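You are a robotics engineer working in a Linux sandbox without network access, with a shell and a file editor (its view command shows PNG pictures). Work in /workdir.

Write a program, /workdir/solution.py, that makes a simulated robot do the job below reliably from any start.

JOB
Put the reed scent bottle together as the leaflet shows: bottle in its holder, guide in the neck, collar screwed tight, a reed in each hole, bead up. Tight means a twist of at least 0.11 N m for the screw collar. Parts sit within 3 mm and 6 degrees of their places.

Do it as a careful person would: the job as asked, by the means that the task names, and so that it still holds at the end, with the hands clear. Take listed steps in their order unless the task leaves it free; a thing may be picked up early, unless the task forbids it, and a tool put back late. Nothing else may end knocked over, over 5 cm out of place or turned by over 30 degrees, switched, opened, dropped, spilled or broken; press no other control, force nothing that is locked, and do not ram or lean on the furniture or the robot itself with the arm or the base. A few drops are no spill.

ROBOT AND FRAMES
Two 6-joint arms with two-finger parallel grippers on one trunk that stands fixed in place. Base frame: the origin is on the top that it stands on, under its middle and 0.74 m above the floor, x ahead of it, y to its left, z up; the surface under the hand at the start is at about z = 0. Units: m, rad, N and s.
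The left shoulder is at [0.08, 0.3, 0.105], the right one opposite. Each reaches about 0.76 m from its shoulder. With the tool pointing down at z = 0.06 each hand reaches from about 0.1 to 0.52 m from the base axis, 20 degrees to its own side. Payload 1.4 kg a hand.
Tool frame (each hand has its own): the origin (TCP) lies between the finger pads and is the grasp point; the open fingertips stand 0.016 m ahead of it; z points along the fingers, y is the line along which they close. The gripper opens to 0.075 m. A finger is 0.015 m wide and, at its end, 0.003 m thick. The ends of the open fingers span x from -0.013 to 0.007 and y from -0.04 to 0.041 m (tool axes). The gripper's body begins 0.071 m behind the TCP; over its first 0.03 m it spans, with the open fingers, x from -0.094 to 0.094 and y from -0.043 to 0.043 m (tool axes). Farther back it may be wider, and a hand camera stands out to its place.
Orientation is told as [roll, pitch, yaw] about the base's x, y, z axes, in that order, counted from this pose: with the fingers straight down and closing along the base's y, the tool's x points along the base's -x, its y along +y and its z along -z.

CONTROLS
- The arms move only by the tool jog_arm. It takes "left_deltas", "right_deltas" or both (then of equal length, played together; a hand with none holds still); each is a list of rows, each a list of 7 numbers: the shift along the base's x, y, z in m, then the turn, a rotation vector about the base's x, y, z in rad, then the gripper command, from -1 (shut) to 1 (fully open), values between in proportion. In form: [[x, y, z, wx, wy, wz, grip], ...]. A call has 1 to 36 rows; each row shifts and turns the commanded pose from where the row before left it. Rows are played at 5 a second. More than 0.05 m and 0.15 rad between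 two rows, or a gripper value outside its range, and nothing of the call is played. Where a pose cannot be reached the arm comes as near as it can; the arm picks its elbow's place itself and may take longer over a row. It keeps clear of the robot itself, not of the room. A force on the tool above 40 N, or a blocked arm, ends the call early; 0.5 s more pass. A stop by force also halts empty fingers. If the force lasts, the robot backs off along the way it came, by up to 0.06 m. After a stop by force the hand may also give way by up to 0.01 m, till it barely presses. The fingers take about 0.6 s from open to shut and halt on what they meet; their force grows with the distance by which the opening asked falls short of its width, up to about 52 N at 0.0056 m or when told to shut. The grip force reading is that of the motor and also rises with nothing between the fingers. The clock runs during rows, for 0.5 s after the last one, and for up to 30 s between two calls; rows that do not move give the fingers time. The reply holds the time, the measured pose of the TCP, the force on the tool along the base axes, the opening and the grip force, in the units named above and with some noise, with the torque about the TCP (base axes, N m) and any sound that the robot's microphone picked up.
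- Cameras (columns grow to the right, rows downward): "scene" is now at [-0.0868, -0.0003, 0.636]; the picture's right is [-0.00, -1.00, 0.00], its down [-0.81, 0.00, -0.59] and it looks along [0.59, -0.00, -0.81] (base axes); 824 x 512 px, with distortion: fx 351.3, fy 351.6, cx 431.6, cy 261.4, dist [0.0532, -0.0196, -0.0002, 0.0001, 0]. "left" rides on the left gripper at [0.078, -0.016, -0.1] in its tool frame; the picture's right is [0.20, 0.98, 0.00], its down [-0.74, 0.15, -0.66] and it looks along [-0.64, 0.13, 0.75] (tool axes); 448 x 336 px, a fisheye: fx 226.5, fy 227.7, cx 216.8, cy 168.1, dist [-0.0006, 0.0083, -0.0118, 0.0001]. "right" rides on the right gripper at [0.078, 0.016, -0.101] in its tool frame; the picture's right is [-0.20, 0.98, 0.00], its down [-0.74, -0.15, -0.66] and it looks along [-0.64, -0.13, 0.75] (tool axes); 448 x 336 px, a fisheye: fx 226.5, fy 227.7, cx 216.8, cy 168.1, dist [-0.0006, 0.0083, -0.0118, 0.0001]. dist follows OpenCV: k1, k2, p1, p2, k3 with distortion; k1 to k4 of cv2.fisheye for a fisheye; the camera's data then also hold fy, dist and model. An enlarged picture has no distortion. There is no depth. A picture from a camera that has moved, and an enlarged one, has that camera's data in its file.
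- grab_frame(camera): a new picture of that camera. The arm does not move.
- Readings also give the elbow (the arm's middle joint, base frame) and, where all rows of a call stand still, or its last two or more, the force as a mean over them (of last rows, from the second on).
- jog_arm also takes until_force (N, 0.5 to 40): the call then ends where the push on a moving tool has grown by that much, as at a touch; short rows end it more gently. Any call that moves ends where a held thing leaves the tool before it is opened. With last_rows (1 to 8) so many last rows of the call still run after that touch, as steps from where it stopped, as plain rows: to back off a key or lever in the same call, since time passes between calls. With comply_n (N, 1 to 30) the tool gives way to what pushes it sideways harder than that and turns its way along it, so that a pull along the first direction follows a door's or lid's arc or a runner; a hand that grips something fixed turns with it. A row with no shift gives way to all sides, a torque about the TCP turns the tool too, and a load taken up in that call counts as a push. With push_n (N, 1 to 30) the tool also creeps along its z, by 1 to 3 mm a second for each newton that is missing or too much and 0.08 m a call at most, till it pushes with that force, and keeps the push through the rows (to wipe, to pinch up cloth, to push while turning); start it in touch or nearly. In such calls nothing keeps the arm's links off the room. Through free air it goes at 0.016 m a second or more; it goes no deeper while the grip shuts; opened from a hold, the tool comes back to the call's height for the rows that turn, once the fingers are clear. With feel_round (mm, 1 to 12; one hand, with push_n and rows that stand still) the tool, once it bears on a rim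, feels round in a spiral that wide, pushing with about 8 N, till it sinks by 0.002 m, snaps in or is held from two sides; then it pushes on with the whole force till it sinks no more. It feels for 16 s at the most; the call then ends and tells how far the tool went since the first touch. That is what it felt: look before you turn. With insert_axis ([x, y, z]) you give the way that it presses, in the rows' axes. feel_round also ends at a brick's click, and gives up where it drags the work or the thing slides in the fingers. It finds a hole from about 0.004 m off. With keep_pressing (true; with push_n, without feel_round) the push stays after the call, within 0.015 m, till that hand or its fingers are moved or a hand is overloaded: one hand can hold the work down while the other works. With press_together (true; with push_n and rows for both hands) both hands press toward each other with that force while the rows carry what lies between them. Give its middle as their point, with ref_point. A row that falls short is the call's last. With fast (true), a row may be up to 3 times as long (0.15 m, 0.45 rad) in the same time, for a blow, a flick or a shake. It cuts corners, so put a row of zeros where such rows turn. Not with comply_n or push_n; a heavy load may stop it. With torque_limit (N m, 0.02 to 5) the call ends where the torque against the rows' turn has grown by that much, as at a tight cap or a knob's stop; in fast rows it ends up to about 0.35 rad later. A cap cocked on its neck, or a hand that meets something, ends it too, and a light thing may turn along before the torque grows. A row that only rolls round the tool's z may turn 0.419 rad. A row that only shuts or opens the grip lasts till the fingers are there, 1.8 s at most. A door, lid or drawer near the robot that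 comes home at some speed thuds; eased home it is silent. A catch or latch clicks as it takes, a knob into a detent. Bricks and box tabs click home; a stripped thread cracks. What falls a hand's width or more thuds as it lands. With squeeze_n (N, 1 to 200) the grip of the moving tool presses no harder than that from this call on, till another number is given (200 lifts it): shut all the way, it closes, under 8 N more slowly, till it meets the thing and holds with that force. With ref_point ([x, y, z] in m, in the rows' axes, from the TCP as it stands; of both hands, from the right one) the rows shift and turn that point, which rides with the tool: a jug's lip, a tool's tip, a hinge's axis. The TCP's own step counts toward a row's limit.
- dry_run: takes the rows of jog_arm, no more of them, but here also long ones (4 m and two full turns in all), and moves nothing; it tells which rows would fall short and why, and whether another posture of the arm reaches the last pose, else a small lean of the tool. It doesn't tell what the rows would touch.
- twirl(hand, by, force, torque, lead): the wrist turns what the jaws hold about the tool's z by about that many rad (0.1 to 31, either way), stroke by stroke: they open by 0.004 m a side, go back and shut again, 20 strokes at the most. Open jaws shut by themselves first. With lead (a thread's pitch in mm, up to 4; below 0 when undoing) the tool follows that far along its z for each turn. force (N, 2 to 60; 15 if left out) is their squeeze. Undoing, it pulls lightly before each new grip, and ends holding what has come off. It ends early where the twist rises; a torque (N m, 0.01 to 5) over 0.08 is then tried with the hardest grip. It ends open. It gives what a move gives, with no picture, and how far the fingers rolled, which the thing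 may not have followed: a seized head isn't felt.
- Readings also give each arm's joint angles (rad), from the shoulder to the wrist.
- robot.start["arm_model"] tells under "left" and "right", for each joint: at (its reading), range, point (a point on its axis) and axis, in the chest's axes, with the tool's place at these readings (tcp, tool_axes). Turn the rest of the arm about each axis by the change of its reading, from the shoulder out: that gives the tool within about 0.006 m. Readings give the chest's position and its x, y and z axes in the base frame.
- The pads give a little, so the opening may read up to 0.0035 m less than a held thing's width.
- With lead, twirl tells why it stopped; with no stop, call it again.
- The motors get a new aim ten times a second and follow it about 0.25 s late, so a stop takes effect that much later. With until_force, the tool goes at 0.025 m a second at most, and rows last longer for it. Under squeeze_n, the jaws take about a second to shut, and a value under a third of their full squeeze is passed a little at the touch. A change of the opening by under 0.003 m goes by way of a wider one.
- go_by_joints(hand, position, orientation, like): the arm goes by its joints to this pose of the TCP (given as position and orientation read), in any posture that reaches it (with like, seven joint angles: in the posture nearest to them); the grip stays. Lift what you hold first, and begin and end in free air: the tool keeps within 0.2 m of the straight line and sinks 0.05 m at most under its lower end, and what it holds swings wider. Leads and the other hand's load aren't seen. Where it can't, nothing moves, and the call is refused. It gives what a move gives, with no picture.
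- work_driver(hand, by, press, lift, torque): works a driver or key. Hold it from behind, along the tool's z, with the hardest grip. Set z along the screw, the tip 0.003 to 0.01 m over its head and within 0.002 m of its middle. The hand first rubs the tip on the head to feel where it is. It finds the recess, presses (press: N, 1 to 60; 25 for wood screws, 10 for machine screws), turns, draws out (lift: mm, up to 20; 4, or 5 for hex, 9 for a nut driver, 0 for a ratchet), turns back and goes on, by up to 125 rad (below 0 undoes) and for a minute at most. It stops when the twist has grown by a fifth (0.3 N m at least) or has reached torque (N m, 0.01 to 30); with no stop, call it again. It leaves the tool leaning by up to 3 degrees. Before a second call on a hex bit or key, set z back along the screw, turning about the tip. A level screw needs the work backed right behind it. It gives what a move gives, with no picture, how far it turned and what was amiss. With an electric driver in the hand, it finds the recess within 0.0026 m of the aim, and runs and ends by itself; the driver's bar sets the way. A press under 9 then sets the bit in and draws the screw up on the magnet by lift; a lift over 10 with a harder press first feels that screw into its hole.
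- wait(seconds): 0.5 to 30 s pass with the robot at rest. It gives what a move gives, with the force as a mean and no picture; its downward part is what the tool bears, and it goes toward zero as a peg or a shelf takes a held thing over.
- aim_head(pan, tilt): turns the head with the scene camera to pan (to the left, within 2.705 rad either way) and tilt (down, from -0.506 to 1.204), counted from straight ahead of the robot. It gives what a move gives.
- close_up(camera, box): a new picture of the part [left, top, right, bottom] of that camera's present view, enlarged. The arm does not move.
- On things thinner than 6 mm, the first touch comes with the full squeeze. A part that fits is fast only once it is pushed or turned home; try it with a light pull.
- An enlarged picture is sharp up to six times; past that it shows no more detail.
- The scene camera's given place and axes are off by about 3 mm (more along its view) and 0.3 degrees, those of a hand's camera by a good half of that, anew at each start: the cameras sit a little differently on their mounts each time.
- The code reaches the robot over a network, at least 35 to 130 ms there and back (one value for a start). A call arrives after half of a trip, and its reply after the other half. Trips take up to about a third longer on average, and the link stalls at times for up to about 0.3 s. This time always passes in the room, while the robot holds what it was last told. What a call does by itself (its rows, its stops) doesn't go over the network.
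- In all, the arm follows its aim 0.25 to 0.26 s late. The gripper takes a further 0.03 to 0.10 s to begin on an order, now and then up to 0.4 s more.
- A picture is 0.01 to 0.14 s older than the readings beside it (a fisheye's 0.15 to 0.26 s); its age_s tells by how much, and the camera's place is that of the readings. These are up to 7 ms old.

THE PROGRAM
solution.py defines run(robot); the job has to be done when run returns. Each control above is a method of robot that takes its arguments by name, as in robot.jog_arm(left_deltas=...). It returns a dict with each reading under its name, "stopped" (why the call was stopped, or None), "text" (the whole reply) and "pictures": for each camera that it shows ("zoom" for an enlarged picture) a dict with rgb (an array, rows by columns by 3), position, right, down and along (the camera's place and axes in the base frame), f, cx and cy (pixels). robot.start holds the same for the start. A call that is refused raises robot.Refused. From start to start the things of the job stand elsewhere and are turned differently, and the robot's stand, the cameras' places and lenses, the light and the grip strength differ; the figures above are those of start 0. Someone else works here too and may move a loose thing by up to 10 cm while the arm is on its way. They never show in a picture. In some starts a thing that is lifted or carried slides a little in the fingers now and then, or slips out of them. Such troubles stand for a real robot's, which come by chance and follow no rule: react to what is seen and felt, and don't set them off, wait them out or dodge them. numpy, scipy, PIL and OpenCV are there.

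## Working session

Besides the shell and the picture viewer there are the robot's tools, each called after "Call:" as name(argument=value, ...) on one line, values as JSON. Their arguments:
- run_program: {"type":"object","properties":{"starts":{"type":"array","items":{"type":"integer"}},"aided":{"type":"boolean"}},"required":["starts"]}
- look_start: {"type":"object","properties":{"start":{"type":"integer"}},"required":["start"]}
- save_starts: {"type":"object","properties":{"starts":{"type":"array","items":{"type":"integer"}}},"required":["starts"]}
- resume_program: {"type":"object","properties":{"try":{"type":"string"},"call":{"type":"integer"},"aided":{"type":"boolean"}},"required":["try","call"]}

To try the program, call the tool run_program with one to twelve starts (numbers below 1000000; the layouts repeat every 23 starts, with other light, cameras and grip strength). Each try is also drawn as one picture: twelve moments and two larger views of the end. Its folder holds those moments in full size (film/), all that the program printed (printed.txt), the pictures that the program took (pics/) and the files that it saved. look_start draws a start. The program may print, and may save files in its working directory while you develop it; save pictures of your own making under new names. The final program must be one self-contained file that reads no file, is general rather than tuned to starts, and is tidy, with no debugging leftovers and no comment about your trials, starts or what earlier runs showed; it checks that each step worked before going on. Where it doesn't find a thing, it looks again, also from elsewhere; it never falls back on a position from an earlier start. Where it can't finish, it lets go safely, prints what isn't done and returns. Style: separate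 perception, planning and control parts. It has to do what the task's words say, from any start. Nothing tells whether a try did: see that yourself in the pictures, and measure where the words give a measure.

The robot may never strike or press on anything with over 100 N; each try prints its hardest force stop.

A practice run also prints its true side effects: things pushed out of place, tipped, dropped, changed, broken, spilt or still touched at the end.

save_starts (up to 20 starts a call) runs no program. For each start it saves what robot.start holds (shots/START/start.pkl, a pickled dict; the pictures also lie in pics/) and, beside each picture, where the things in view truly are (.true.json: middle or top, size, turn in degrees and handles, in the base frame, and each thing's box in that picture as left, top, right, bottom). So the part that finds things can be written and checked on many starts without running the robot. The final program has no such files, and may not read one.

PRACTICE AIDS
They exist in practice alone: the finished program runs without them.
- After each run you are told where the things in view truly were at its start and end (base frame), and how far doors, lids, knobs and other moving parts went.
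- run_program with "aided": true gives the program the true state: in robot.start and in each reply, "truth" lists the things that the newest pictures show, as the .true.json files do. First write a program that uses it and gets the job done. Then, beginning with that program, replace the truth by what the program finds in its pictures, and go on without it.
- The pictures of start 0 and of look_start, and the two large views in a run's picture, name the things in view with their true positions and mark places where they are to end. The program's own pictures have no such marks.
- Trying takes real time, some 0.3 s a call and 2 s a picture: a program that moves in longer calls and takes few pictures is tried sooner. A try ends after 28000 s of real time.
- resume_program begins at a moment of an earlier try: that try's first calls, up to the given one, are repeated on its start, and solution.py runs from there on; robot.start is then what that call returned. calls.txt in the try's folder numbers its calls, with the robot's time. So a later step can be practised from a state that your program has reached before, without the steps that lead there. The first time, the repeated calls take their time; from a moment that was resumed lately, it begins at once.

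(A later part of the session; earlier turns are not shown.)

```bash
cd /workdir; cat src/b_perception.py
```

```text
# =============================================================================
# Perception
# =============================================================================

class View:
    """A picture with its camera; colours are counted from those of the table."""

    def __init__(self, picture, table=None):
        self.rgb = np.asarray(picture['rgb'])
        self.size = np.array(self.rgb.shape[1::-1])
        left, _, right = np.linalg.svd(np.c_[picture['right'], picture['down'], picture['along']])
        self.pose = pose(picture['position'], left @ right)
        self.focal = np.array([picture['f'], picture.get('fy', picture['f'])])
        self.centre = np.array([picture['cx'], picture['cy']]) - 0.5
        self.dist = np.array(picture.get('dist', np.zeros(5)), float)
        self.fisheye = picture.get('model') == 'fisheye'
        self.hidden = np.zeros(self.rgb.shape[:2], np.uint8)
        self._gradients = {}

        self.smooth = (cv2.GaussianBlur(self.rgb.astype(np.float32), (0, 0), 0.6) + 6) / 255
        red, green, blue = np.log(self.smooth).transpose(2, 0, 1)
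        colours = np.dstack([np.log(255 * self.smooth.mean(2)), red - green, green - blue])
        self.table = self._table_colour(colours) if table is None else table
        colours -= self.table
        colours[..., 1:] = cv2.GaussianBlur(colours[..., 1:], (0, 0), 0.7)
        self.channels = np.dstack([colours, np.clip(colours[..., 1:], 0.0, 0.13).sum(2)])

    @staticmethod
    def _table_colour(colours):
        flat = colours[::3, ::3].reshape(-1, 3)
        flat = flat[flat[:, 0] > np.percentile(flat[:, 0], 20)]
        return np.median(flat[flat[:, 1] < np.percentile(flat[:, 1], 5) + 0.08], axis=0)

    @property
    def eye(self):
        return self.pose[:3, 3]

    def project(self, points):
        local, k = apply(inv(self.pose), points), self.dist
        across = np.linalg.norm(local[..., :2], axis=-1, keepdims=True) + 1e-12
        if self.fisheye:
            r = np.arctan2(across, local[..., 2:])
            r = r * np.polyval([k[3], k[2], k[1], k[0], 1], r * r)
        else:
            r = across / np.maximum(local[..., 2:], 1e-3)
            r = r * np.polyval([k[1], k[0], 1], np.minimum(r * r, 2.5))
        return local[..., :2] / across * r * self.focal + self.centre

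    def rays(self, pixels):
        matrix = np.array([[self.focal[0], 0, self.centre[0]], [0, self.focal[1], self.centre[1]], [0, 0, 1]])
        undistort = cv2.fisheye.undistortPoints if self.fisheye else cv2.undistortPoints
        flat = undistort(np.asarray(pixels, float).reshape(-1, 1, 2), matrix, self.dist).reshape(-1, 2)
        return unit(np.c_[flat, np.ones(len(flat))] @ self.pose[:3, :3].T)

    def at_height(self, pixels, z):
        rays = self.rays(pixels)
        return self.eye + rays * (z - self.eye[2]) / np.minimum(rays[:, 2:], -1e-3)

    def slopes(self, points):
        """Pixels moved per metre along each base axis, as an n x 2 x 3 array."""
        return np.stack([self.project(points + 1e-5 * axis) - self.project(points) for axis in (X, Y, Z)], -1) / 1e-5

    def scale(self, point):
        return np.sqrt(np.prod(np.linalg.svd(self.slopes(point), compute_uv=False)))

    def sample(self, pixels, raw=False):
        grid = np.float32(pixels).reshape(len(pixels), -1, 2)
        values = cv2.remap(self.smooth if raw else self.channels, grid[..., 0], grid[..., 1], cv2.INTER_CUBIC,
                           borderMode=cv2.BORDER_REPLICATE)
        return values.reshape(*pixels.shape[:-1], -1)

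    def gradient(self, contrast, cell):
        """The slopes along columns and rows of a mix of the channels, shrunk to cells of some pixels."""
        if (contrast, cell) not in self._gradients:
            columns, rows = self.size // cell
            mix = self.channels[:rows * cell, :columns * cell] @ np.float32(contrast)
            mix = cv2.GaussianBlur(cv2.resize(mix, (columns, rows), interpolation=cv2.INTER_AREA), (0, 0), 0.8)
            self._gradients[contrast, cell] = np.array(np.gradient(mix)[::-1])
        return self._gradients[contrast, cell]

    def hide(self, parts):
        """Marks where the picture shows the robot, given as convex groups of balls."""
        ways = np.array([[np.cos(angle), np.sin(angle)] for angle in np.arange(10) * np.pi / 5])
        for balls in parts:
            sights = balls[:, :3] - self.eye
            balls = balls[sights @ self.pose[:3, 2] > np.maximum(balls[:, 3], 0.3 * np.linalg.norm(sights, axis=1))]
            if len(balls):
                sights = unit(balls[:, :3] - self.eye)
                right = unit(np.cross(self.pose[:3, 1], sights))
                around = np.einsum('wa,abk->bwk', ways, np.array([right, np.cross(sights, right)]))
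                outline = self.project(balls[:, None, :3] + (balls[:, None, 3:] + 0.0005) * around).reshape(-1, 2)
                cv2.fillConvexPoly(self.hidden, cv2.convexHull(np.int32(outline.clip(-9000, 9000))), 1)
        return self

    def shows(self, points, others=()):
        """Which points lie in the picture, hidden neither by the robot nor by other things."""
        pixels = self.project(points)
        shown = np.all((pixels > 3) & (pixels < self.size - 4), axis=1)
        shown[shown] = self.hidden[tuple(np.int32(pixels[shown].round()).T[::-1])] == 0
        ways = unit(self.eye - points)
        for other in others:
            size = np.hypot(other.shape.reach, other.shape.height / 2)
            along = ((other.middle - points) * ways).sum(1)
            near = shown & (np.linalg.norm(points + along[:, None] * ways - other.middle, axis=1) < size)
            depths = np.maximum(along[near, None] + np.arange(-size, size, 0.002), 0.003)
            shown[near] = other.distance(points[near, None] + depths[..., None] * ways[near, None]).min(1) > 0.0007
        return shown


@dataclass
class Edges:
    """Points on edges, in their thing's frame, with the way along and out of each."""
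    points: np.ndarray
    along: np.ndarray
    outward: np.ndarray
    contrast: np.ndarray

    def __getitem__(self, keep):
        return Edges(self.points[keep], self.along[keep], self.outward[keep], self.contrast[keep])

    @staticmethod
    def of(points, along, outward, contrast):
        return Edges(points, *(np.broadcast_to(part, (len(points), np.shape(part)[-1]))
                               for part in (along, outward, contrast)))

    @staticmethod
    def joined(parts):
        return Edges(*(np.vstack(column) for column in zip(*(vars(part).values() for part in parts))))

    def moved(self, matrix):
        turn = matrix[:3, :3].T
        return Edges(apply(matrix, self.points), self.along @ turn, self.outward @ turn, self.contrast)


def ring_edges(ring, step):
    if ring.half_x == ring.half_y == 0:
        angles = np.linspace(0, 2 * np.pi, max(12, int(2 * np.pi * ring.radius / step)), endpoint=False)
        outward = np.array([heading(angle) for angle in angles])
        points = ring.radius * outward
    else:
        sides = [(normal, normal * (depth + ring.radius) + np.cross(Z, normal) * offset)
                 for normal, depth, half in ((X, ring.half_x, ring.half_y), (-X, ring.half_x, ring.half_y),
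                                             (Y, ring.half_y, ring.half_x), (-Y, ring.half_y, ring.half_x))
                 for offset in np.arange(step / 2 - half, half, step)]
        outward, points = np.array(sides).transpose(1, 0, 2)
    return Edges.of(points + [*ring.centre, ring.z], np.cross(Z, outward), outward, ring.contrast)


def side_edges(prism, contrast, eye, step):
    """The two upright lines along which a prism's side turns away from the eye."""
    lines = []
    for turn in (1, -1):
        corners = np.array([[i * prism.half_x, j * prism.half_y, 0] for i in (1, -1) for j in (1, -1)])
        ways = (eye - corners) * [1, 1, 0]
        offsets = np.arccos(np.clip(prism.radius / np.linalg.norm(ways, axis=1), 0, 1))
        normals = np.array([heading(azimuth(way) + turn * offset) for way, offset in zip(ways, offsets)])
        k = np.argmax((corners * normals).sum(1))
        heights = np.arange(prism.bottom + min(step, 0.002), prism.top - 0.001, step)
        lines.append(Edges.of(corners[k] + prism.radius * normals[k] + heights[:, None] * Z, Z, normals[k], contrast))
    return lines


def shape_edges(shape, eye):
    """The edges of a shape that show from a point given in its frame."""
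    step = np.clip(shape.reach / 12, 0.0016, 0.012)
    depths = np.geomspace(0.0004, 2 * shape.reach + shape.height, 36)

    def is_free(points, both_ways):
        steps = np.r_[-depths, 0, depths] if both_ways else depths
        return shape.distance(points[:, None] + steps[:, None] * unit(eye - points)[:, None]).min(1) > 0

    found = []
    for prism, contrast in zip(shape.prisms, shape.outlines):
        if contrast is None:
            continue
        rims = [ring_edges(Ring(prism.radius, z, contrast, 'all', prism.half_x, prism.half_y), step)
                for z in (prism.bottom, prism.top)]
        edges = Edges.joined(rims + side_edges(prism, contrast, eye, step))
        across = unit(np.cross(edges.along, eye - edges.points))
        ahead, behind = (is_free(edges.points + sign * 0.00025 * across, True) for sign in (1, -1))
        edges.outward = np.where(ahead[:, None], across, -across)
        found.append(edges[ahead != behind])
    for ring in shape.rings:
        edges = ring_edges(ring, step)
        way = unit(eye - edges.points)
        facing = (edges.outward * way).sum(1)
        keep = {'all': facing < 2, 'near': facing > 0.15, 'far': facing < -0.05}[ring.side] & (way[:, 2] > 0.2)
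        keep &= facing < way[:, 2] if ring.sunken else is_free(edges.points + 0.0003 * (edges.outward + Z), False)
        found.append(edges[keep])
    return Edges.joined(found)


def edges_in_view(view, things, others=()):
    """The edges of some things that a view should show, in the base frame."""
    parts = []
    for thing in things:
        edges = shape_edges(thing.shape, apply(inv(thing.pose), view.eye)).moved(thing.pose)
        hiding = [other for other in (*things, *others) if other is not thing]
        parts.append(edges[view.shows(edges.points, hiding)])
    return Edges.joined(parts)


def inward_normals(view, edges):
    slopes = view.slopes(edges.points)
    normals = unit(np.einsum('nij,nj->ni', slopes, edges.along))[:, ::-1] * [1, -1]
    return normals * -np.sign(np.einsum('nij,nj,ni->n', slopes, edges.outward, normals))[:, None]


def best_shift(view, edges, covariance):
    """The shift in the picture, likely under a 2 x 2 covariance, at which the edges match best.

    Gives it with its score and with the size in pixels of the cells that were searched.
    """
    stride = max(1, len(edges.points) // 130)
    edges = edges[::stride]
    pixels, normals = view.project(edges.points), inward_normals(view, edges)
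    cell = int(np.clip(np.ptp(pixels, axis=0).max() / 70, 1, 4))
    span = int(min(3.3 * np.sqrt(np.linalg.eigvalsh(covariance).max()) / cell, 70)) + 2
    slopes = {}
    score = np.zeros((2 * span + 1, 2 * span + 1), np.float32)
    for (u, v), normal, contrast in zip(np.int32((pixels + 0.5) // cell), np.float32(normals), map(tuple, edges.contrast)):
        if contrast not in slopes:
            slopes[contrast] = np.pad(view.gradient(contrast, cell), ((0, 0), (span, span + 1), (span, span + 1)))
        if 0 <= u <= view.size[0] // cell and 0 <= v <= view.size[1] // cell:
            gu, gv = slopes[contrast][:, v:v + 2 * span + 1, u:u + 2 * span + 1]
            across, along = normal[0] * gu + normal[1] * gv, normal[1] * gu - normal[0] * gv
            score += np.clip(across - 0.7 * np.abs(along), 0, 0.06)
    score /= 0.06 * len(pixels)
    shifts = cell * np.dstack(np.meshgrid(*[np.arange(-span, span + 1)] * 2))
    score -= 0.008 * ((shifts @ np.linalg.inv(covariance + cell ** 2 * np.eye(2))) * shifts).sum(2)
    return shifts.reshape(-1, 2)[score.argmax()], score.max(), cell


def nearest_edges(view, edges, width, raw=False):
    """For each edge point: its inward normal, and the offset and strength of the step found along it.

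    A raw step is any change of the pixel values; it tells less about the thing, but places the edge without bias.
    """
    pixels, normals = view.project(edges.points), inward_normals(view, edges)
    offsets = np.arange(-width - 2, width + 2.01, 0.5)
    sideways = np.array([-1.0, 0, 1])[:, None] * (normals[:, ::-1] * [1, -1])[:, None, None]
    profile = view.sample(pixels[:, None, None] + offsets[:, None, None] * normals[:, None, None] + sideways, raw).mean(2)
    steps, offsets = profile[:, 5:] - profile[:, :-5], offsets[:-5] + 1.25
    steps = 1.5 * np.linalg.norm(steps, axis=2) if raw else np.einsum('ntc,nc->nt', steps, edges.contrast)
    inner = steps[:, 1:-1]
    peaks = np.where((inner >= steps[:, :-2]) & (inner >= steps[:, 2:]), np.maximum(inner, 0), 0)
    k = np.argmax(np.sqrt(peaks) * np.exp(-0.5 * (offsets[1:-1] / width) ** 2), axis=1)
    rows = np.arange(len(k))
    before, peak, after = steps[rows, k], steps[rows, k + 1], steps[rows, k + 2]
    fine = np.clip(0.5 * (before - after) / np.minimum(before - 2 * peak + after, -1e-9), -1, 1)
    return normals, offsets[k + 1] + 0.5 * fine, peaks[rows, k]


@dataclass
class Fit:
    """How things have to be moved, as a twist about a centre, to match the pictures."""
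    twist: np.ndarray
    centre: np.ndarray
    covariance: np.ndarray
    found: int          # edge points that matched
    quality: float      # their share of those that should show

    def moved(self, matrix):
        return twisted(matrix, self.twist, self.centre)


FEWEST_EDGES = 12
FAINTEST_EDGE = 0.035
NO_FIT = Fit(np.zeros(6), np.zeros(3), np.eye(6), 0, 0.0)


def twist_slopes(view, points, centre):
    """Pixels moved per unit of a twist about a centre, as an n x 2 x 6 array."""
    slopes = view.slopes(points)
    return np.concatenate([slopes, np.cross((points - centre)[:, None], slopes)], axis=2)


def edge_noise(view, point):
    return np.hypot(0.25, 0.0001 * view.scale(point))


def matches(view, edges):
    """Which edge points have a step of the right kind close by."""
    tolerance = 3.3 * edge_noise(view, edges.points.mean(0))
    _, offsets, strengths = nearest_edges(view, edges, np.ceil(tolerance) + 1)
    return (strengths > FAINTEST_EDGE) & (np.abs(offsets) < tolerance)


def fit_edges(views, edges_of, centre, prior, search=True):
    """Moves a rigid set of edges onto those of the pictures.

    edges_of(view, step) gives the edges that show after a rigid step.
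    """
    twist, cell = np.zeros(6), 1
    step_of = lambda: twisted(np.eye(4), twist, centre)
    if search:
        rows, shifts = [], []
        for view in views:
            edges = edges_of(view, step_of())
            if len(edges.points) < FEWEST_EDGES:
                return NO_FIT
            rows.append(twist_slopes(view, edges.points, centre).mean(0))
            shift, _, cell = best_shift(view, edges, rows[-1] @ prior @ rows[-1].T)
            shifts.append(shift)
        rows, shifts = np.vstack(rows), np.concatenate(shifts)
        twist = prior @ rows.T @ np.linalg.solve(rows @ prior @ rows.T + 0.25 * np.eye(len(rows)), shifts)

    firmness = np.linalg.inv(prior)
    for stage, width in enumerate((2.5 * cell + 1, 2.5 * cell + 1, 1.5 * cell + 1, cell + 1.5, 2.5, 2.0, 2.0)):
        if stage in (0, 2, 4):
            shown = [edges_of(view, step_of()).moved(inv(step_of())) for view in views]
            if min(len(edges.points) for edges in shown) < FEWEST_EDGES:
                return NO_FIT
        rows, offsets, found, noise = [], [], [], []
        for view, edges in zip(views, shown):
            edges = edges.moved(step_of())
            normals, offset, strength = nearest_edges(view, edges, width, raw=stage > 3)
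            rows.append(np.einsum('ni,nij->nj', normals, twist_slopes(view, edges.points, centre + twist[:3])))
            offsets.append(offset)
            found.append(strength > FAINTEST_EDGE)
            noise.append(np.full(len(offset), edge_noise(view, centre)))
        rows, offsets, found, noise = map(np.concatenate, (rows, offsets, found, noise))
        change, tolerance = np.zeros(6), np.maximum(2 * noise, 0.35 * width)
        for _ in range(6):
            misses = offsets - rows @ change
            weights = found / (1 + (misses / tolerance) ** 2) ** 2 / (2.5 * noise) ** 2
            information = rows.T @ (weights[:, None] * rows)
            change = np.linalg.solve(information + firmness, rows.T @ (weights * offsets) - firmness @ twist)
        twist = twist + change
    found = np.concatenate([matches(view, edges.moved(step_of())) for view, edges in zip(views, shown)])
    return Fit(twist, centre, np.linalg.inv(information + firmness), found.sum(), found.mean())


def fit_things(views, things, prior, others=(), search=True):
    """Fits things that are fixed to each other; the twist is about the first one's middle."""
    def edges_of(view, step):
        return edges_in_view(view, [Thing(thing.shape, step @ thing.pose) for thing in things], others)
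    return fit_edges(views, edges_of, things[0].middle, prior, search)


def fit_any_yaw(view, thing, prior, others=()):
    """Fits a thing of unknown yaw. Gives it as found, and the fit."""
    slopes = twist_slopes(view, thing.middle[None], thing.middle)[0]
    period, tries = 2 * np.pi if lies(thing.pose) else thing.shape.period, []
    for yaw in np.linspace(0, period, max(1, int(period / 0.13)), endpoint=False):
        turned = thing.turned(yaw)
        edges = edges_in_view(view, [turned], others)
        if len(edges.points) >= FEWEST_EDGES:
            tries.append((best_shift(view, edges, slopes @ prior @ slopes.T)[1], yaw, turned))
    fits = [(turned, fit_things([view], [turned], prior, others)) for _, _, turned in sorted(tries)[-2:]]
    turned, fit = max(fits, key=lambda pair: pair[1].found, default=(thing, NO_FIT))
    return Thing(thing.shape, fit.moved(turned.pose)), fit


def likeness(view, colour):
    """How much each pixel has a colour, from 0 to 1."""
    return np.exp(-0.5 * np.square((view.channels[..., :3] - colour) / [0.35, 0.06, 0.07]).sum(2))


def table_maps(view, images, leaflet, height, cell):
    """A grid over the table at a height, and what some images show there; zero where that is hidden."""
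    grid = np.dstack([*np.meshgrid(np.arange(-0.08, 0.66, cell), np.arange(-0.62, 0.62, cell), indexing='ij')])
    grid = np.dstack([grid, np.full(grid.shape[:2], height)])
    pixels = np.float32(view.project(grid))
    blocked = view.hidden.copy()
    if leaflet is not None:
        cv2.fillConvexPoly(blocked, cv2.convexHull(np.int32(view.project(leaflet.hull))), 1)
    return grid, *(cv2.remap(np.float32(image * (blocked == 0)), pixels[..., 0], pixels[..., 1], cv2.INTER_LINEAR)
                   for image in images)


def candidates(view, shape, height, leaflet, count=4):
    """Places where a blob of a thing's colour and size stands out from the table, the likeliest first."""
    cell = 0.003
    grid, like, coloured = table_maps(
        view, [likeness(view, shape.colour), np.abs(view.channels[..., 1]) > 0.1], leaflet, 0.7 * height, cell)
    size = max(shape.reach, shape.height / 2) / cell
    inner, outer = (cv2.GaussianBlur(like, (0, 0), factor * size) for factor in (0.5, 1.3))
    score = (inner - outer) * (1.15 - cv2.GaussianBlur(coloured, (0, 0), 1.3 * size))
    places = []
    for _ in range(count):
        i, j = np.unravel_index(score.argmax(), score.shape)
        if score[i, j] < 0.015:
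            break
        places.append(grid[i, j] * [1, 1, 0])
        cv2.circle(score, (int(j), int(i)), int(1.5 * size), 0, -1)
    return places


def sightings(view, shape, on_side, leaflet, others):
    """Where a view may show a thing that stands or lies on the table, the best match first."""
    found = []
    for place in candidates(view, shape, 2 * on_table(shape, np.zeros(3), on_side).middle[2], leaflet):
        thing, fit = fit_any_yaw(view, on_table(shape, place, on_side), spread(0.3 * shape.reach, 0.0005, 0.003, 0.1), others)
        whole = len(shape_edges(shape, apply(inv(thing.pose), view.eye)).points)
        if fit.quality > 0.15 and all(other.distance(thing.middle) > 0.005 for other in others):
            found.append((fit.found / whole, thing))
            if found[-1][0] > 0.6:
                break
    return [thing for share, thing in sorted(found, key=lambda pair: -pair[0]) if share > 0.12]


def finger_edges(opening):
    """Straight stretches of the fingers' outline as their own camera sees it, in the tool's frame."""
    stretches = (((0.0063, 0.0028, 0.0135), (0.0073, 0.0051, -0.004), Y, 9),
                 ((0.0073, 0.0065, -0.012), (0.0083, 0.0127, -0.030), Y, 7),
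                 ((-0.0140, 0, 0.004), (-0.0252, 0, -0.012), -Y, 9),
                 ((0.0055, 0.0005, 0.016), (0.0055, 0.0015, 0.016), Z, 2))
    parts = []
    for mirror, (start, end, outward, count) in itertools.product(([1, 1, 1], [1, -1, 1]), stretches):
        points = (np.linspace(start, end, count) + opening / 2 * Y) * mirror
        parts.append(Edges.of(points, unit(points[-1] - points[0]), outward * mirror, DARKER))
    return Edges.joined(parts)


def find_leaflet(view):
    """The leaning board whose foot and lower sides stand out best from the table, or None."""
    half = LEAFLET.prisms[0].half_y
    foot = np.linspace(-half, half, 24)[:, None] * Y
    sides = [sign * half * Y + np.linspace(0.01, 0.11, 6)[:, None] * Z for sign in (1, -1)]
    inward = np.vstack([np.tile(way, (count, 1)) for way, count in ((Z, 24), (-Y, 6), (Y, 6))])
    outline = np.vstack([foot, *sides])
    places = np.array([[x, y, 0] for x in np.arange(0.25, 0.68, 0.006) for y in np.arange(-0.45, 0.45, 0.012)])
    best = 0.4, None
    for yaw in np.arange(-0.6, 0.61, 0.04):
        turn = rot(yaw * Z) @ rot(LEAFLET_LEAN * Y)
        inside, outside = (view.sample(view.project(places[:, None] + (outline + depth * inward) @ turn.T))
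                           for depth in (0.008, -0.014))
        score = np.mean((inside[..., 1] > 0.2) & (inside[..., 0] > 0.1) & (outside[..., 1] < 0.13), axis=1)
        if score.max() > best[0]:
            best = score.max(), Thing(LEAFLET, pose(places[score.argmax()], turn))
    return best[1]


def reeds_in_rack(view, rack):
    """The reeds that stick in the rack, each leaning as its bead shows."""
    reeds = []
    for number in range(REED_COUNT):
        reed = Thing(REED, rack.pose @ pose([(number - (REED_COUNT - 1) / 2) * REED_PITCH, 0, RACK_FLOOR]))

        def edges_of(view, step):
            return edges_in_view(view, [reed.moved(step)], [rack])

        fit = fit_edges([view], edges_of, apply(reed.pose, 0.025 * Z), spread(0.0008, 0.001, 0.022, 0.022))
        if fit.quality > 0.45:
            reeds.append(Thing(REED, fit.moved(reed.pose)))
    return reeds


STEM = REED.prisms[0]
STEM_STEP = 0.00015


def stem_samples(view, points, reeds=(), earlier=None):
    """The brightness at a grid of points, and where it can be used to find a stem.

    That is not on the robot, on other reeds or on what was dark in an earlier view from the same place.
    """
    pixels, sights = view.project(points), unit(points - view.eye)
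    brightness = view.sample(pixels)[..., 0]
    usable = cv2.remap(view.hidden, *np.float32(pixels).transpose(2, 0, 1), cv2.INTER_NEAREST, borderValue=1) == 0
    for reed in reeds:
        axis, offset = reed.pose[:3, 2], view.eye - reed.position
        across = unit(np.cross(sights, axis))
        along = np.cross(sights, across)
        heights = along @ offset / (along @ axis)
        radii = np.where(heights > STEM.top, REED.reach, STEM.radius) + 0.0015
        usable &= (np.abs(across @ offset) > radii) | (np.abs(heights - REED_LENGTH / 2) > REED_LENGTH / 2 + 0.003)
    if earlier is not None:
        before, known = stem_samples(earlier, points)
        usable &= ~known | (before > np.percentile(brightness, 5) + 0.35)
    return brightness, usable


def stem_line(view, points, across, covariance, reeds, earlier):
    """How far the two ends of a row of points lie beside a dark stem, given the covariance of that.

    Also tells for each point whether an edge of the stem could show there, and whether one did.
    """
    span = int((3.5 * np.sqrt(covariance.diagonal().max()) + 0.001) / STEM_STEP)
    inner, outer = int((STEM.radius - 0.0007) / STEM_STEP), int((STEM.radius + 0.0008) / STEM_STEP)
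    offsets = STEM_STEP * np.arange(-span - outer, span + outer + 1)
    brightness, usable = stem_samples(view, points[:, None] + offsets[:, None] * across[:, None], reeds, earlier)
    brightness = cv2.blur(brightness, (5, 1))
    columns = outer + np.arange(2 * span + 1)
    free = np.array([usable[:, columns + side * outer] & usable[:, columns + side * inner] for side in (1, -1)])
    steps = np.array([brightness[:, columns + side * outer] - brightness[:, columns + side * inner] for side in (1, -1)])
    response = np.where(free, np.tanh(np.maximum(steps, 0) / 0.6), 0.15).mean(0)

    ends = np.dstack(np.meshgrid(*[np.arange(-span, span + 1, 1 + span // 60)] * 2)).reshape(-1, 2)
    rows, share = np.arange(len(points)), np.linspace(0, 1, len(points))
    lines = span + np.int32(np.round(ends @ [1 - share, share]))
    odds = (ends @ np.linalg.inv(covariance / STEM_STEP ** 2 + np.eye(2)) * ends).sum(1)
    best = np.argmax(response[rows, lines].mean(1) - 0.006 * odds)
    free, steps = free[:, rows, lines[best]], steps[:, rows, lines[best]]
    return STEM_STEP * ends[best], free.any(0), (free & (steps > 0.2)).any(0) & ~(free & (steps < -0.1)).any(0)


def stem_end(view, reed, reeds):
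    """How far along its axis from where it is thought to end a reed's tip shows, or None."""
    axis = reed.pose[:3, 2]
    across = unit(np.cross(axis, view.eye - reed.position))
    heights = np.arange(-0.016, 0.016, 0.0003)
    rim = reed.position + STEM.radius * np.cross(across, axis)
    brightness, usable = stem_samples(
        view, rim + heights[:, None, None] * axis + np.array([0, -0.0035, 0.0035])[:, None] * across, reeds)
    dark = np.tanh(np.maximum(brightness[:, 1:].min(1) - brightness[:, 0], 0) / 0.4)
    k = np.argmax(np.cumsum(0.5 * np.median(dark[-15:]) - dark))
    if 10 < k < len(dark) - 10 and usable[k - 8:k + 9, 0].all() and dark[k + 3:k + 9].mean() > dark[k - 8:k - 2].mean() + 0.4:
        return heights[k]
    return None


def fit_stem(views, reed, prior, others, earlier=(None, None), pivot=BEAD_MIDDLE, tip_shows=False):
    """Fits a reed by its dark stem; the twist is about a height on it, and the quality that of the worst view."""
    centre, twist, covariance = apply(reed.pose, pivot * Z), np.zeros(6), prior
    reeds = [other for other in others if other.shape is REED]
    solids = [other for other in others if other.shape is not REED]
    counts, shares = [], []

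    def take_in(rows, misses, information):
        nonlocal twist, covariance
        covariance = np.linalg.inv(np.linalg.inv(covariance) + rows.T @ information @ rows)
        twist = twist + covariance @ rows.T @ information @ misses

    for view, before in zip(views, earlier):
        points = apply(twisted(reed.pose, twist, centre), np.arange(0.003, STEM.top - 0.005, 0.0015)[:, None] * Z)
        shown = np.flatnonzero(view.shows(points, solids))
        if len(shown) < FEWEST_EDGES:
            return NO_FIT
        points = points[shown[0]:shown[-1] + 1]
        across = unit(np.cross(points[-1] - points[0], view.eye - points))
        rows = np.c_[across, np.cross(points - centre, across)][[0, -1]]
        offsets, free, found = stem_line(view, points, across, rows @ covariance @ rows.T, reeds, before)
        weights = np.linspace([1, 0], [0, 1], len(points))[found]
        take_in(rows, offsets, weights.T @ weights / 0.0008 ** 2)
        counts.append(found.sum())
        shares.append(found.sum() / max(free.sum(), FEWEST_EDGES))
    for view in views if tip_shows else ():
        seen = Thing(REED, twisted(reed.pose, twist, centre))
        end = stem_end(view, seen, reeds)
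        if end is not None:
            way = np.cross(unit(view.eye - seen.position), unit(np.cross(seen.pose[:3, 2], view.eye - seen.position)))
            take_in(np.r_[way, np.cross(seen.position - centre, way)][None], [end * way @ seen.pose[:3, 2]],
                    np.eye(1) / 0.0005 ** 2)
    return Fit(twist, centre, covariance, min(counts), min(shares))


def stands_proud(view, reed):
    """Whether a reed's dark stem shows where its bead should be."""
    stem, bead = (view.sample(view.project(apply(reed.pose, np.linspace(*heights, 12)[:, None] * Z))[None])[0, :, 0]
                  for heights in ((0.11, 0.14), (0.149, 0.158)))
    return np.mean(bead < np.percentile(stem, 25) + 0.4) > 0.35
```

```bash
cd /workdir; cat src/c_planning.py src/d_control.py
```

```text
# =============================================================================
# Planning
# =============================================================================

# Each joint's place in the link before it, and its axis.
JOINT_PLACES = np.array([[0, 0, 0], [0.02, 0, 0], [0, 0, 0.264], [-0.06, 0, 0.245], [0, 0, 0.074], [0, 0, 0]])
JOINT_AXES = np.array([Z, Y, Y, Y, -X, -Z])
LOW = np.array([-2.58, -1.536, 0.035, -1.536, -1.536, -2.059])
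HIGH = np.array([2.58, 2.059, 3.054, 1.536, 1.536, 2.059])
TCP = np.array([0.044, 0, 0.1663])
WIDEST = 0.075


def balls_along(start, end, radius, count):
    return np.c_[np.linspace(start, end, count), np.full(count, radius)]


# The arm as convex groups of balls (x, y, z, radius), each with the link that carries it; 6 is the tool.
ARM_PARTS = (
    (0, balls_along([0, 0, -0.07], [0.015, 0, 0.0], 0.048, 3)),
    (1, balls_along([0, 0, 0.05], [0, 0, 0.22], 0.04, 5)),
    (2, balls_along([0, 0, 0], [-0.06, 0, 0.05], 0.052, 3)),
    (2, balls_along([-0.06, 0, 0.09], [-0.06, 0, 0.245], 0.04, 5)),
    (3, np.array([[0, 0, 0.037, 0.04], [0, 0, 0.074, 0.04], [-0.045, 0, 0.074, 0.04]])),
    (6, balls_along([-0.044, 0, -0.145], [-0.044, 0, -0.112], 0.035, 2)),
    (6, np.vstack([balls_along([-0.081, y, -0.085], [-0.001, y, -0.085], 0.015, 5) for y in (-0.029, 0, 0.029)])))
# A finger's sections: z, least and greatest x, thickness.
FINGER_SECTIONS = ((0.0135, -0.008, 0.007, 0.003), (0.006, -0.014, 0.008, 0.004), (-0.004, -0.021, 0.008, 0.005),
                   (-0.015, -0.030, 0.009, 0.007), (-0.028, -0.040, 0.010, 0.011), (-0.042, -0.052, 0.011, 0.015),
                   (-0.058, -0.075, 0.012, 0.020))


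def finger_parts(opening):
    """The two fingers, each as a tip and a root."""
    parts = []
    for sign in (1, -1):
        rows = []
        for z, least, greatest, thickness in FINGER_SECTIONS:
            radius, y = max(thickness / 2, 0.0025), sign * (opening + thickness) / 2
            count = 3 if z > -0.01 else 4
            rows.append(balls_along([least + radius, y, z], [greatest - radius, y, z], radius, count))
        parts += [np.vstack(rows[:4]), np.vstack(rows[3:])]
    return parts


class ArmModel:
    """Where an arm and its camera truly are at given joint readings.

    The errors are learnt from pictures by a Kalman filter: offsets of the joints, their bending under
    the arm's weight, their play, and twists of the arm's stand and of the camera on its mount.
    """
    OFFSET, BEND, PLAY, STAND, MOUNT = slice(0, 6), slice(6, 9), slice(9, 15), slice(15, 21), slice(21, 27)
    PLAY_SPREAD = np.array([0.003, 0.002, 0.003, 0.005, 0.005, 0.005])
    UNLOADED = np.array([1, 0, 0, 0, 1, 1])     # joints whose play the arm's weight does not take up

    def __init__(self, sign):
        self.sign = sign
        self.base = np.array([0.06, 0.3 * sign, 0.105])
        self.mount = np.eye(4)
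        self.errors = np.zeros(27)
        self.covariance = np.diag(np.square(np.r_[
            np.full(6, 0.025), 0.03, 0.06, 0.06, self.PLAY_SPREAD,
            0.006, 0.006, 0.002, 0.005, 0.005, 0.005, np.full(3, 0.002), np.full(3, 0.003)]))
        self.last_seen = np.zeros(6)

    def frames(self, joints):
        """The poses of the links and the tool as read, for joint angles of shape (..., 6)."""
        joints = np.asarray(joints)
        steps = np.tile(np.eye(4), (*joints.shape, 1, 1))
        steps[..., :3, :3] = Rotation.from_rotvec(
            (joints[..., None] * JOINT_AXES).reshape(-1, 3)).as_matrix().reshape(*joints.shape, 3, 3)
        steps[..., :3, 3] = JOINT_PLACES
        frames = list(itertools.accumulate(np.moveaxis(steps, -3, 0), np.matmul, initial=pose(self.base)))[1:]
        return np.stack(frames + [frames[-1] @ pose(TCP)], axis=-3)

    def read_tool(self, joints):
        return self.frames(joints)[..., 6, :, :]

    def read_joints(self, tool):
        """The joint angles at which the tool is read to have a pose; not finite where it is out of reach."""
        wrist = apply(tool, -TCP) - self.base
        turn = azimuth(wrist)
        hand = rot(-turn * Z) @ tool[:3, :3] @ DOWN
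        pitch = np.arctan2(hand[0, 2], hand[2, 2])
        out = np.hypot(*wrist[:2]) - JOINT_PLACES[1, 0] + JOINT_PLACES[4, 2] * np.sin(pitch)
        up = wrist[2] + JOINT_PLACES[4, 2] * np.cos(pitch)
        upper, fore = np.linalg.norm(JOINT_PLACES[2:4], axis=1)
        cosine = (out ** 2 + up ** 2 - upper ** 2 - fore ** 2) / (2 * upper * fore)
        bend = np.arccos(cosine) if abs(cosine) < 1 else np.nan
        shoulder = np.arctan2(out, up) - np.arctan2(fore * np.sin(bend), upper + fore * np.cos(bend))
        elbow = bend + np.arctan2(-JOINT_PLACES[3, 0], JOINT_PLACES[3, 2])
        return np.array([turn, shoulder, elbow, pitch + np.pi - shoulder - elbow,
                         -np.arcsin(np.clip(hand[1, 2], -1, 1)), np.arctan2(hand[1, 0], hand[1, 1])])

    def true_frames(self, joints, errors=None):
        errors = self.errors if errors is None else errors
        frames = self.frames(joints)
        outward = np.einsum('...lk,...k->...l', frames[..., :3, 3], frames[..., 0, :3, 0])
        hand = (outward[..., 5:6] + outward[..., 6:]) / 2
        true = joints + errors[self.OFFSET] + errors[self.PLAY]
        true[..., 1:4] += errors[self.BEND] * (hand - outward[..., 1:4] - [0.3, 0.2, 0.0])
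        return twisted(np.eye(4), errors[self.STAND], self.base) @ self.frames(true)

    def tool(self, joints):
        return self.true_frames(joints)[..., 6, :, :]

    def camera_in_tool(self, errors=None):
        errors = self.errors if errors is None else errors
        return twisted(self.mount, errors[self.MOUNT], self.mount[:3, 3])

    def camera(self, joints, errors=None):
        return self.true_frames(joints, errors)[6] @ self.camera_in_tool(errors)

    def joints_for(self, tool, rounds=3):
        """The readings at which the tool truly has a pose, or None where the arm cannot take it."""
        joints = self.read_joints(tool)
        for _ in range(rounds):
            if np.isfinite(joints).all():
                joints = self.read_joints(tool @ inv(self.tool(joints)) @ self.read_tool(joints))
        return joints if leeway(joints) > 0.025 else None

    def raised(self, tool, lift):
        """A pose over a given one, tilted about the line of the fingers as little as the arm's reach allows."""
        for tilt in sorted(np.arange(-0.3, 0.61, 0.1), key=abs):
            above = shifted(tool, lift * Z) @ pose(rotation=rot(-tilt * Y))
            joints = self.joints_for(above, rounds=1)
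            if joints is not None and leeway(joints) > 0.06:
                return above
        raise Trouble('the arm cannot reach that high')

    def _slopes(self, joints, centre):
        camera = self.camera(joints)
        return np.array([twist_between(camera, self.camera(joints, self.errors + step), centre)
                         for step in 1e-5 * np.eye(27)]).T / 1e-5

    def doubt(self, joints, centre):
        """The covariance of the camera's pose, as a twist about a centre."""
        kept = np.ones(27)
        moves = np.abs(joints - self.last_seen)
        kept[self.PLAY] = np.exp(-np.linalg.norm(moves) / 0.4 - np.minimum(moves * self.UNLOADED / 0.02, 0.7))
        self.last_seen = joints
        self.errors = self.errors * kept
        self.covariance = self.covariance * np.outer(kept, kept)
        self.covariance[self.PLAY, self.PLAY] += np.diag(self.PLAY_SPREAD ** 2 * (1 - kept[self.PLAY] ** 2))
        slopes = self._slopes(joints, centre)
        return slopes @ self.covariance @ slopes.T

    def _learn(self, slopes, miss, before, after):
        """Takes in a fit that moved something by miss and shrank its covariance from before to after."""
        gain = self.covariance @ slopes.T @ np.linalg.inv(before)
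        self.errors = self.errors + gain @ miss
        self.covariance = self.covariance - gain @ (before - after) @ gain.T

    def learn_camera(self, joints, fit, prior):
        """Takes in a fit of things that were seen from the camera, with the prior that it had."""
        self._learn(self._slopes(joints, fit.centre), -fit.twist, prior, fit.covariance + 0.002 * prior)

    def learn_mount(self, view, opening):
        """Finds the camera's place on the hand from the fingers in a view given in the tool's frame."""
        prior = np.diag(np.square([0.002] * 3 + [1e-5] * 3))
        fit = fit_edges([view], lambda _, step: finger_edges(opening).moved(step), np.zeros(3), prior)
        if fit.quality > 0.6:
            self._learn(np.eye(27)[self.MOUNT][:3], -fit.twist[:3], prior[:3, :3],
                        fit.covariance[:3, :3] + 0.04 * prior[:3, :3])

    def parts(self, joints, opening, load=None):
        """The arm's groups of balls in the base frame, each of shape (..., n, 4); a held thing comes last."""
        camera = self.mount[:3, 3] + [0.008, 0, -0.008]
        in_tool = [balls_along([0.03, camera[1], -0.10], camera, 0.022, 3), *finger_parts(opening)]
        if load is not None:
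            in_tool.append(np.pad(apply(load.pose, hull_points(load.shape)), ((0, 0), (0, 1))))
        frames = self.true_frames(np.asarray(joints))
        parts = []
        for link, balls in (*ARM_PARTS, *((6, balls) for balls in in_tool)):
            frame = frames[..., link, :3, :]
            centres = np.einsum('...ij,nj->...ni', frame[..., :3], balls[:, :3]) + frame[..., None, :, 3]
            parts.append(np.concatenate([centres, np.broadcast_to(balls[:, 3:], (*centres.shape[:-1], 1))], -1))
        return parts


def leeway(joints):
    """How far the joints are from their nearest stop."""
    return np.minimum(joints - LOW, HIGH - joints).min() if np.isfinite(joints).all() else -1.0


def sight_gap(eye, points, parts):
    """How near the lines from an eye to some points come to groups of balls."""
    balls = np.vstack(parts)
    return (cdist(np.linspace(points, eye, 50)[:-3].reshape(-1, 3), balls[:, :3]) - balls[:, 3]).min()


POLE = Thing(Shape('pole', (Prism(0.065, 0, 0.9),), (None,)), pose((-0.02, 0, 0)))
ROOM_HALF_WIDTH = 0.66


class Space:
    """The room that an arm has to move in, with its fingers at an opening and perhaps with a load."""
    MARGIN = 0.03

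    def __init__(self, model, things, other_arm, opening, load=None):
        self.model, self.things, self.opening, self.load = model, [POLE, *things], opening, load
        self.floor = 0.0    # the height that the hand has to stay over
        self.other_arm = np.vstack(other_arm[:7] + [part[::3] for part in other_arm[7:]])

    def gap_to_other_arm(self, joints):
        balls = np.vstack(self.model.parts(joints, self.opening, self.load)[1:])
        return (cdist(balls[:, :3], self.other_arm[:, :3]) - balls[:, 3:] - self.other_arm[:, 3]).min()

    def clearance(self, joints):
        """The least distance to anything, for joint angles of shape (n, 6)."""
        parts = self.model.parts(joints, self.opening, self.load)
        balls, hand = np.concatenate(parts[1:], axis=1), np.concatenate(parts[5:], axis=1)
        gaps = [balls[..., 2], ROOM_HALF_WIDTH - np.abs(balls[..., 1])]
        gaps += [thing.distance(balls[..., :3]) for thing in self.things]
        gaps.append((cdist(balls[..., :3].reshape(-1, 3), self.other_arm[:, :3]) - self.other_arm[:, 3])
                    .min(1).reshape(balls.shape[:2]))
        own = np.concatenate([parts[0], parts[1][:, :3]], axis=1)[:, None]
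        to_own = np.linalg.norm(hand[:, :, None, :3] - own[..., :3], axis=3) - own[..., 3] - hand[:, :, None, 3]
        return np.min([(np.min(gaps, axis=0) - balls[..., 3]).min(1), to_own.min((1, 2)),
                       (hand[..., 2] - hand[..., 3]).min(1) - self.floor], axis=0)

    def cost(self, tools, least):
        """What speaks against taking these tool poses one after the other, and the joints at the first."""
        joints = [self.model.joints_for(tool, rounds=1) for tool in tools]
        if any(angles is None for angles in joints):
            return np.inf, None
        room, clearance = min(map(leeway, joints)), self.clearance(np.array(joints)).min()
        if room < 0.07 or clearance < least:
            return np.inf, None
        return (4 * max(0.25 - room, 0) + 60 * max(least + 0.02 - clearance, 0)
                + 0.3 * abs(joints[0][4]) + 0.1 * abs(joints[0][5])), joints[0]

    def _waypoints(self, start, goal, scattered):
        """Postures over the direct way, and some more scattered round those."""
        points = []
        tilts = (0.0,) if self.load is not None else (0.0, 0.5, 1.0)
        for joints in np.linspace(start, goal, 5):
            tool, outward = self.model.read_tool(joints), heading(joints[0])
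            for lift, pull, tilt in itertools.product((0, 0.025, 0.06, 0.11, 0.18), (0, 0.06, 0.14, -0.07), tilts):
                twist = np.r_[lift * Z - pull * outward, tilt * np.cross(outward, Z)]
                points.append(self.model.read_joints(twisted(tool, twist, tool[:3, 3])))
        random = np.random.default_rng(scattered)
        for share in random.uniform(-0.2, 1.2, scattered).clip(0, 1):
            tool = self.model.read_tool(start + share * (goal - start))
            twist = random.normal([0, 0, 0.05, 0, 0, 0], [0.06, 0.06, 0.04] + [0.3 * (self.load is None)] * 2 + [0.4])
            points.append(self.model.read_joints(twisted(tool, twist, tool[:3, 3])))
        return np.array([start, goal] + [point for point in points if leeway(point) > 0.06])

    def _search(self, start, goal, margin, scattered):
        ends = self.model.tool(np.array([start, goal]))
        at_ends = self.clearance(np.array([start, goal])) - 0.002
        leans = [lean_of(end @ self.load.pose) for end in ends] if self.load is not None else None

        def is_clear(joints):
            tools = self.model.tool(joints)
            away = np.linalg.norm(tools[:, None, :3, 3] - ends[:, :3, 3], axis=2)
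            clear = self.clearance(joints) > np.minimum(margin, (at_ends + 0.1 * away).min(1))
            if leans is not None:
                clear &= (tools @ self.load.pose)[:, 2, 2] > np.cos(max(leans) + 0.2)
            return clear

        def is_open(first, second):
            way = np.linspace(first, second, 3 + int(np.abs(second - first).max() / 0.035))
            return is_clear(way[1::6]).all() and is_clear(way).all()

        if is_open(start, goal):
            return [start, goal]
        points = self._waypoints(start, goal, scattered)
        points = points[np.r_[True, True, is_clear(points[2:])]] if len(points) > 2 else points
        lengths = cdist(*[points * [1, 1, 0.8, 0.5, 0.5, 0.3]] * 2) + 0.15
        queue, came_from, checks = [(0.0, 0.0, 0, 0)], {}, 0
        while queue and checks < 900:
            _, so_far, node, before = heapq.heappop(queue)
            checks += node not in came_from
            if node in came_from or (node and not is_open(points[before], points[node])):
                continue
            came_from[node] = before
            if node == 1:
                way = [1]
                while way[-1]:
                    way.append(came_from[way[-1]])
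                return list(points[way[::-1]])
            for after in set(range(len(points))) - set(came_from):
                length = so_far + lengths[node, after]
                heapq.heappush(queue, (length + 2 * lengths[after, 1] * (after != 1), length, after, node))
        return None

    def path(self, start, goal):
        """A clear way between two postures, as a list of postures; a load stays level."""
        for margin, scattered in ((self.MARGIN, 0), (0.022, 100), (0.014, 200)):
            way = self._search(start, goal, margin, scattered)
            if way is not None:
                return way
        raise Trouble('there is no clear way for the arm')




# =============================================================================
# Control
# =============================================================================

class Camera:
    """Takes views with one camera; correction turns its given pose into the true one."""

    def __init__(self, robot, name):
        self.robot, self.name = robot, name
        self.lens = View(robot.start['pictures'][name])
        self.correction = np.eye(4)

    def _view(self, picture, table):
        view = View(picture, table)
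        view.pose = self.correction @ view.pose
        return view

    def wide(self):
        self.lens = self._view(self.robot.grab_frame(camera=self.name)['pictures'][self.name], None)
        return self.lens

    def close_up(self, points, margin):
        """An enlarged view of some points and a margin round them."""
        pixels = self.lens.project(points)
        margin = margin * self.lens.scale(points.mean(0))
        low, high = np.maximum(pixels.min(0) - margin, 0), np.minimum(pixels.max(0) + margin, self.lens.size)
        if np.any(high - low < 8):
            raise Trouble(f'the {self.name} camera does not face what it should show')
        reply = self.robot.close_up(camera=self.name, box=[int(value) for value in (*low, *high)])
        return self._view(reply['pictures']['zoom'], self.lens.table)


class Hand:
    """One arm with its gripper and its camera.

    Friction holds each joint anywhere within a band round its aim. A moving joint is therefore aimed
    past its goal by half that band, and afterwards at the band's middle, where it stays put while
    other joints move. Every move scatters the joints that take part, so fine moves use few of them.
    """
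    FRICTION = np.array([0.006, 0.017, 0.016, 0.022, 0.021, 0.012])
    SCATTER = 0.002
    SHOULDER = np.eye(6)[1]
    ROWS = 36

    def __init__(self, robot, side):
        self.robot, self.side = robot, side
        self.model = ArmModel(1 if side == 'left' else -1)
        self.camera = Camera(robot, side)
        self._read(robot.start)
        self.aim, self.aim_is_known = self.joints, False
        self.bias, self.friction = np.zeros(6), self.FRICTION.copy()
        self.stuck = np.zeros(6)    # how many times in a row each joint has not followed
        self.command = 1.0
        self.load = None            # the held thing, in the tool's frame

        self.model.mount = self.camera.lens.pose = inv(self.model.read_tool(self.joints)) @ self.camera.lens.pose
        self.model.learn_mount(self.camera.lens, self.opening)

    def _read(self, reply):
        turn = Rotation.from_euler('xyz', reply[f'{self.side}_orientation']).as_matrix() @ DOWN
        self.joints = self.model.read_joints(pose(reply[f'{self.side}_position'], turn))
        self.opening, self.torque = reply[f'{self.side}_grip_width'], reply[f'{self.side}_wrist_torque']
        return reply

    @property
    def tool(self):
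        return self.model.tool(self.joints)

    @property
    def held(self):
        return self.load.moved(self.tool)

    @property
    def fingertip(self):
        """The lowest point of the fingers, midway between them."""
        balls = np.array(self.parts()[-4::2])
        lowest = balls[:, (balls[..., 2] - balls[..., 3]).mean(0).argmin()].mean(0)
        return lowest[:3] - lowest[3] * Z

    def parts(self):
        return self.model.parts(self.joints, self.opening)

    def close_up(self, points, margin):
        self.camera.lens.pose = self.model.camera(self.joints)
        self.camera.correction = self.camera.lens.pose @ inv(self.model.read_tool(self.joints) @ self.model.mount)
        return self.camera.close_up(points, margin).hide(self.parts()[-4:])

    def _jog(self, rows, **options):
        for first in range(0, len(rows), self.ROWS):
            chunk = [[*map(float, row), float(self.command)] for row in rows[first:first + self.ROWS]]
            reply = self._read(self.robot.jog_arm(**{f'{self.side}_deltas': chunk}, **options))
            if reply['stopped']:
                self.lose_aim()
                raise Trouble(f'the {self.side} arm stopped: {reply["stopped"]}')

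    def lose_aim(self):
        """Notes that the robot has set the arm's aim by itself."""
        self.aim, self.aim_is_known = self.joints + self.bias, False

    def regain_aim(self):
        """In free air, sets the arm's aim to where it stands."""
        if self.aim_is_known:
            return
        tool, sign, aim = self.model.read_tool(self.joints), self.model.sign, self.joints
        like = [-sign * aim[0], aim[1], 0, aim[2], aim[3], sign * aim[4] + np.pi / 2, sign * aim[5]]
        try:
            self._read(self.robot.go_by_joints(
                hand=self.side, position=tool[:3, 3].tolist(), like=[float(angle) for angle in like],
                orientation=Rotation.from_matrix(tool[:3, :3] @ DOWN).as_euler('xyz').tolist()))
        except self.robot.Refused:
            return
        self.aim, self.aim_is_known = aim, True

    def _aim_at(self, aims):
        aims = np.clip(aims, LOW + 0.003, HIGH - 0.003)
        tools, rows = self.model.read_tool(np.vstack([self.aim, aims])), []
        for start, end in zip(tools, tools[1:]):
            twist = twist_between(start, end, start[:3, 3])
            count = 1 + int(max(np.linalg.norm(twist[:3]) / 0.048, np.linalg.norm(twist[3:]) / 0.145))
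            rows += [twist / count] * count
        self.aim = aims[-1]
        self._jog(rows)

    def _drive(self, postures, touching=False, rest=2):
        """Plays one row for each posture. Moves in free air also teach the joints' bias and friction."""
        aims, at, before, bearing = [], self.joints, self.joints, np.zeros(6)
        for posture in postures:
            moves = np.abs(posture - at) > 0.001
            bearing, at = np.where(moves, np.sign(posture - at), bearing), np.where(moves, posture, at)
            aims.append(np.where(bearing, at + self.bias + bearing * (self.friction + 0.002 * self.stuck), self.aim))
        self._aim_at(aims + aims[-1:] * rest + [np.where(bearing, at + self.bias, self.aim)])
        if not touching and self.aim_is_known:
            stuck = (self.joints - before) * bearing < 0.25 * np.minimum(np.abs(at - before), 0.01)
            miss = np.clip(at - self.joints + 0.002 * bearing * self.stuck, -0.02, 0.02) * np.abs(bearing)
            scatter = np.clip(miss, -0.005, 0.005)
            self.stuck = np.where(bearing, stuck * np.minimum(self.stuck + 1, 2), self.stuck)
            self.bias = np.clip(self.bias + 0.2 * scatter + 0.6 * (miss - scatter), -0.05, 0.05)
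            self.friction = np.clip(self.friction + 0.15 * scatter * bearing, 0.4 * self.FRICTION, 1.8 * self.FRICTION)

    def follow(self, way, speed=0.16, touching=False, rest=2):
        """Moves through a list of postures, starting and ending gently."""
        way = np.array([self.joints, *way])
        places = self.model.read_tool(way)[:, :3, 3]
        lengths = np.maximum(np.linalg.norm(np.diff(places, axis=0), axis=1), 0.3 * np.abs(np.diff(way, axis=0)).max(1))
        along = np.r_[0, np.cumsum(lengths + 1e-9)]
        time = np.linspace(0, 1, 3 + int(6 * along[-1] / speed))[1:]
        share = time - 0.7 * np.sin(2 * np.pi * time) / (2 * np.pi) * np.abs(2 * time - 1)
        self._drive(np.array([np.interp(share * along[-1], along, angles) for angles in way.T]).T, touching, rest)

    def line(self, tool):
        """The postures that take the tool straight to a pose."""
        start = self.tool
        twist = twist_between(start, tool, start[:3, 3])
        count = 1 + int(max(np.linalg.norm(twist[:3]) / 0.012, np.linalg.norm(twist[3:]) / 0.08))
        way = [self.model.joints_for(twisted(start, twist * k / count, start[:3, 3])) for k in range(1, count + 1)]
        if any(posture is None for posture in way):
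            raise Trouble(f'the {self.side} arm cannot reach that far')
        return way

    def glide(self, tool, speed=0.06, touching=False):
        self.follow(self.line(tool), speed, touching)

    def swing(self, tool, centre, turn, shift=np.zeros(3), touching=False):
        """Turns the tool from a pose about an upright axis, as a screw turns."""
        count = 1 + int(abs(turn) / 0.1)
        way = [self.model.joints_for(twisted(tool, np.r_[shift, turn * Z] * k / count, centre)) for k in range(1, count + 1)]
        if any(posture is None for posture in way):
            raise Trouble(f'the {self.side} arm cannot turn that far')
        self.follow(way, 0.2 if touching else 0.25, touching)

    def dipped(self, joints, point, height):
        """The posture at which the shoulder alone has brought a point of the tool's frame to a height."""
        for _ in range(3):
            place = apply(self.model.tool(joints), point)
            lever = (place - self.model.base) @ heading(joints[0]) - JOINT_PLACES[1, 0]
            joints = joints + (place[2] - height) / lever * self.SHOULDER
        return joints

    def dip(self, point, height, speed=0.025):
        """Lowers or lifts a point of the tool's frame to a height by the shoulder alone."""
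        self.follow([self.dipped(self.joints, point, height)], speed, touching=True)

    def line_up(self, tool, point, tolerance, hover=0.0, tries=8):
        """Nudges the arm till the tool has a pose, or hovers so that a dip will give it that pose.

        The tolerance is a twist about a point of the tool's frame. Tells whether any nudge was needed.
        """
        height = apply(tool, point)[2]

        def miss_at(joints):
            there = self.model.tool(self.dipped(joints, point, height) if hover else joints)
            miss = twist_between(there, tool, apply(there, point))
            miss[2] = height + hover - apply(self.model.tool(joints), point)[2]
            return miss / tolerance

        def cost(step):
            return np.square(miss - slopes @ step).sum() + np.square(self.SCATTER * slopes[:, step != 0]).sum()

        for count in range(tries):
            miss = miss_at(self.joints)
            if np.abs(miss).max() < (1 + 0.1 * (count - 1) if count else 1.3):
                return count > 0
            slopes = np.array([miss - miss_at(self.joints + step) for step in 1e-4 * np.eye(6)]).T / 1e-4
            steps = [chosen * np.linalg.lstsq(slopes * chosen, miss, rcond=None)[0]
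                     for chosen in map(np.array, itertools.product((1, 0), repeat=6)) if chosen.any()]
            self._drive(np.linspace(self.joints, self.joints + min(steps, key=cost), 3)[1:], rest=1)
        return True

    def open_to(self, opening):
        self.command = np.clip(2 * opening / WIDEST - 1, -1, 1)
        self._jog([np.zeros(6)])

    def grip(self, force):
        self.command = -1.0
        self._jog([np.zeros(6)] * 2, squeeze_n=force)
```

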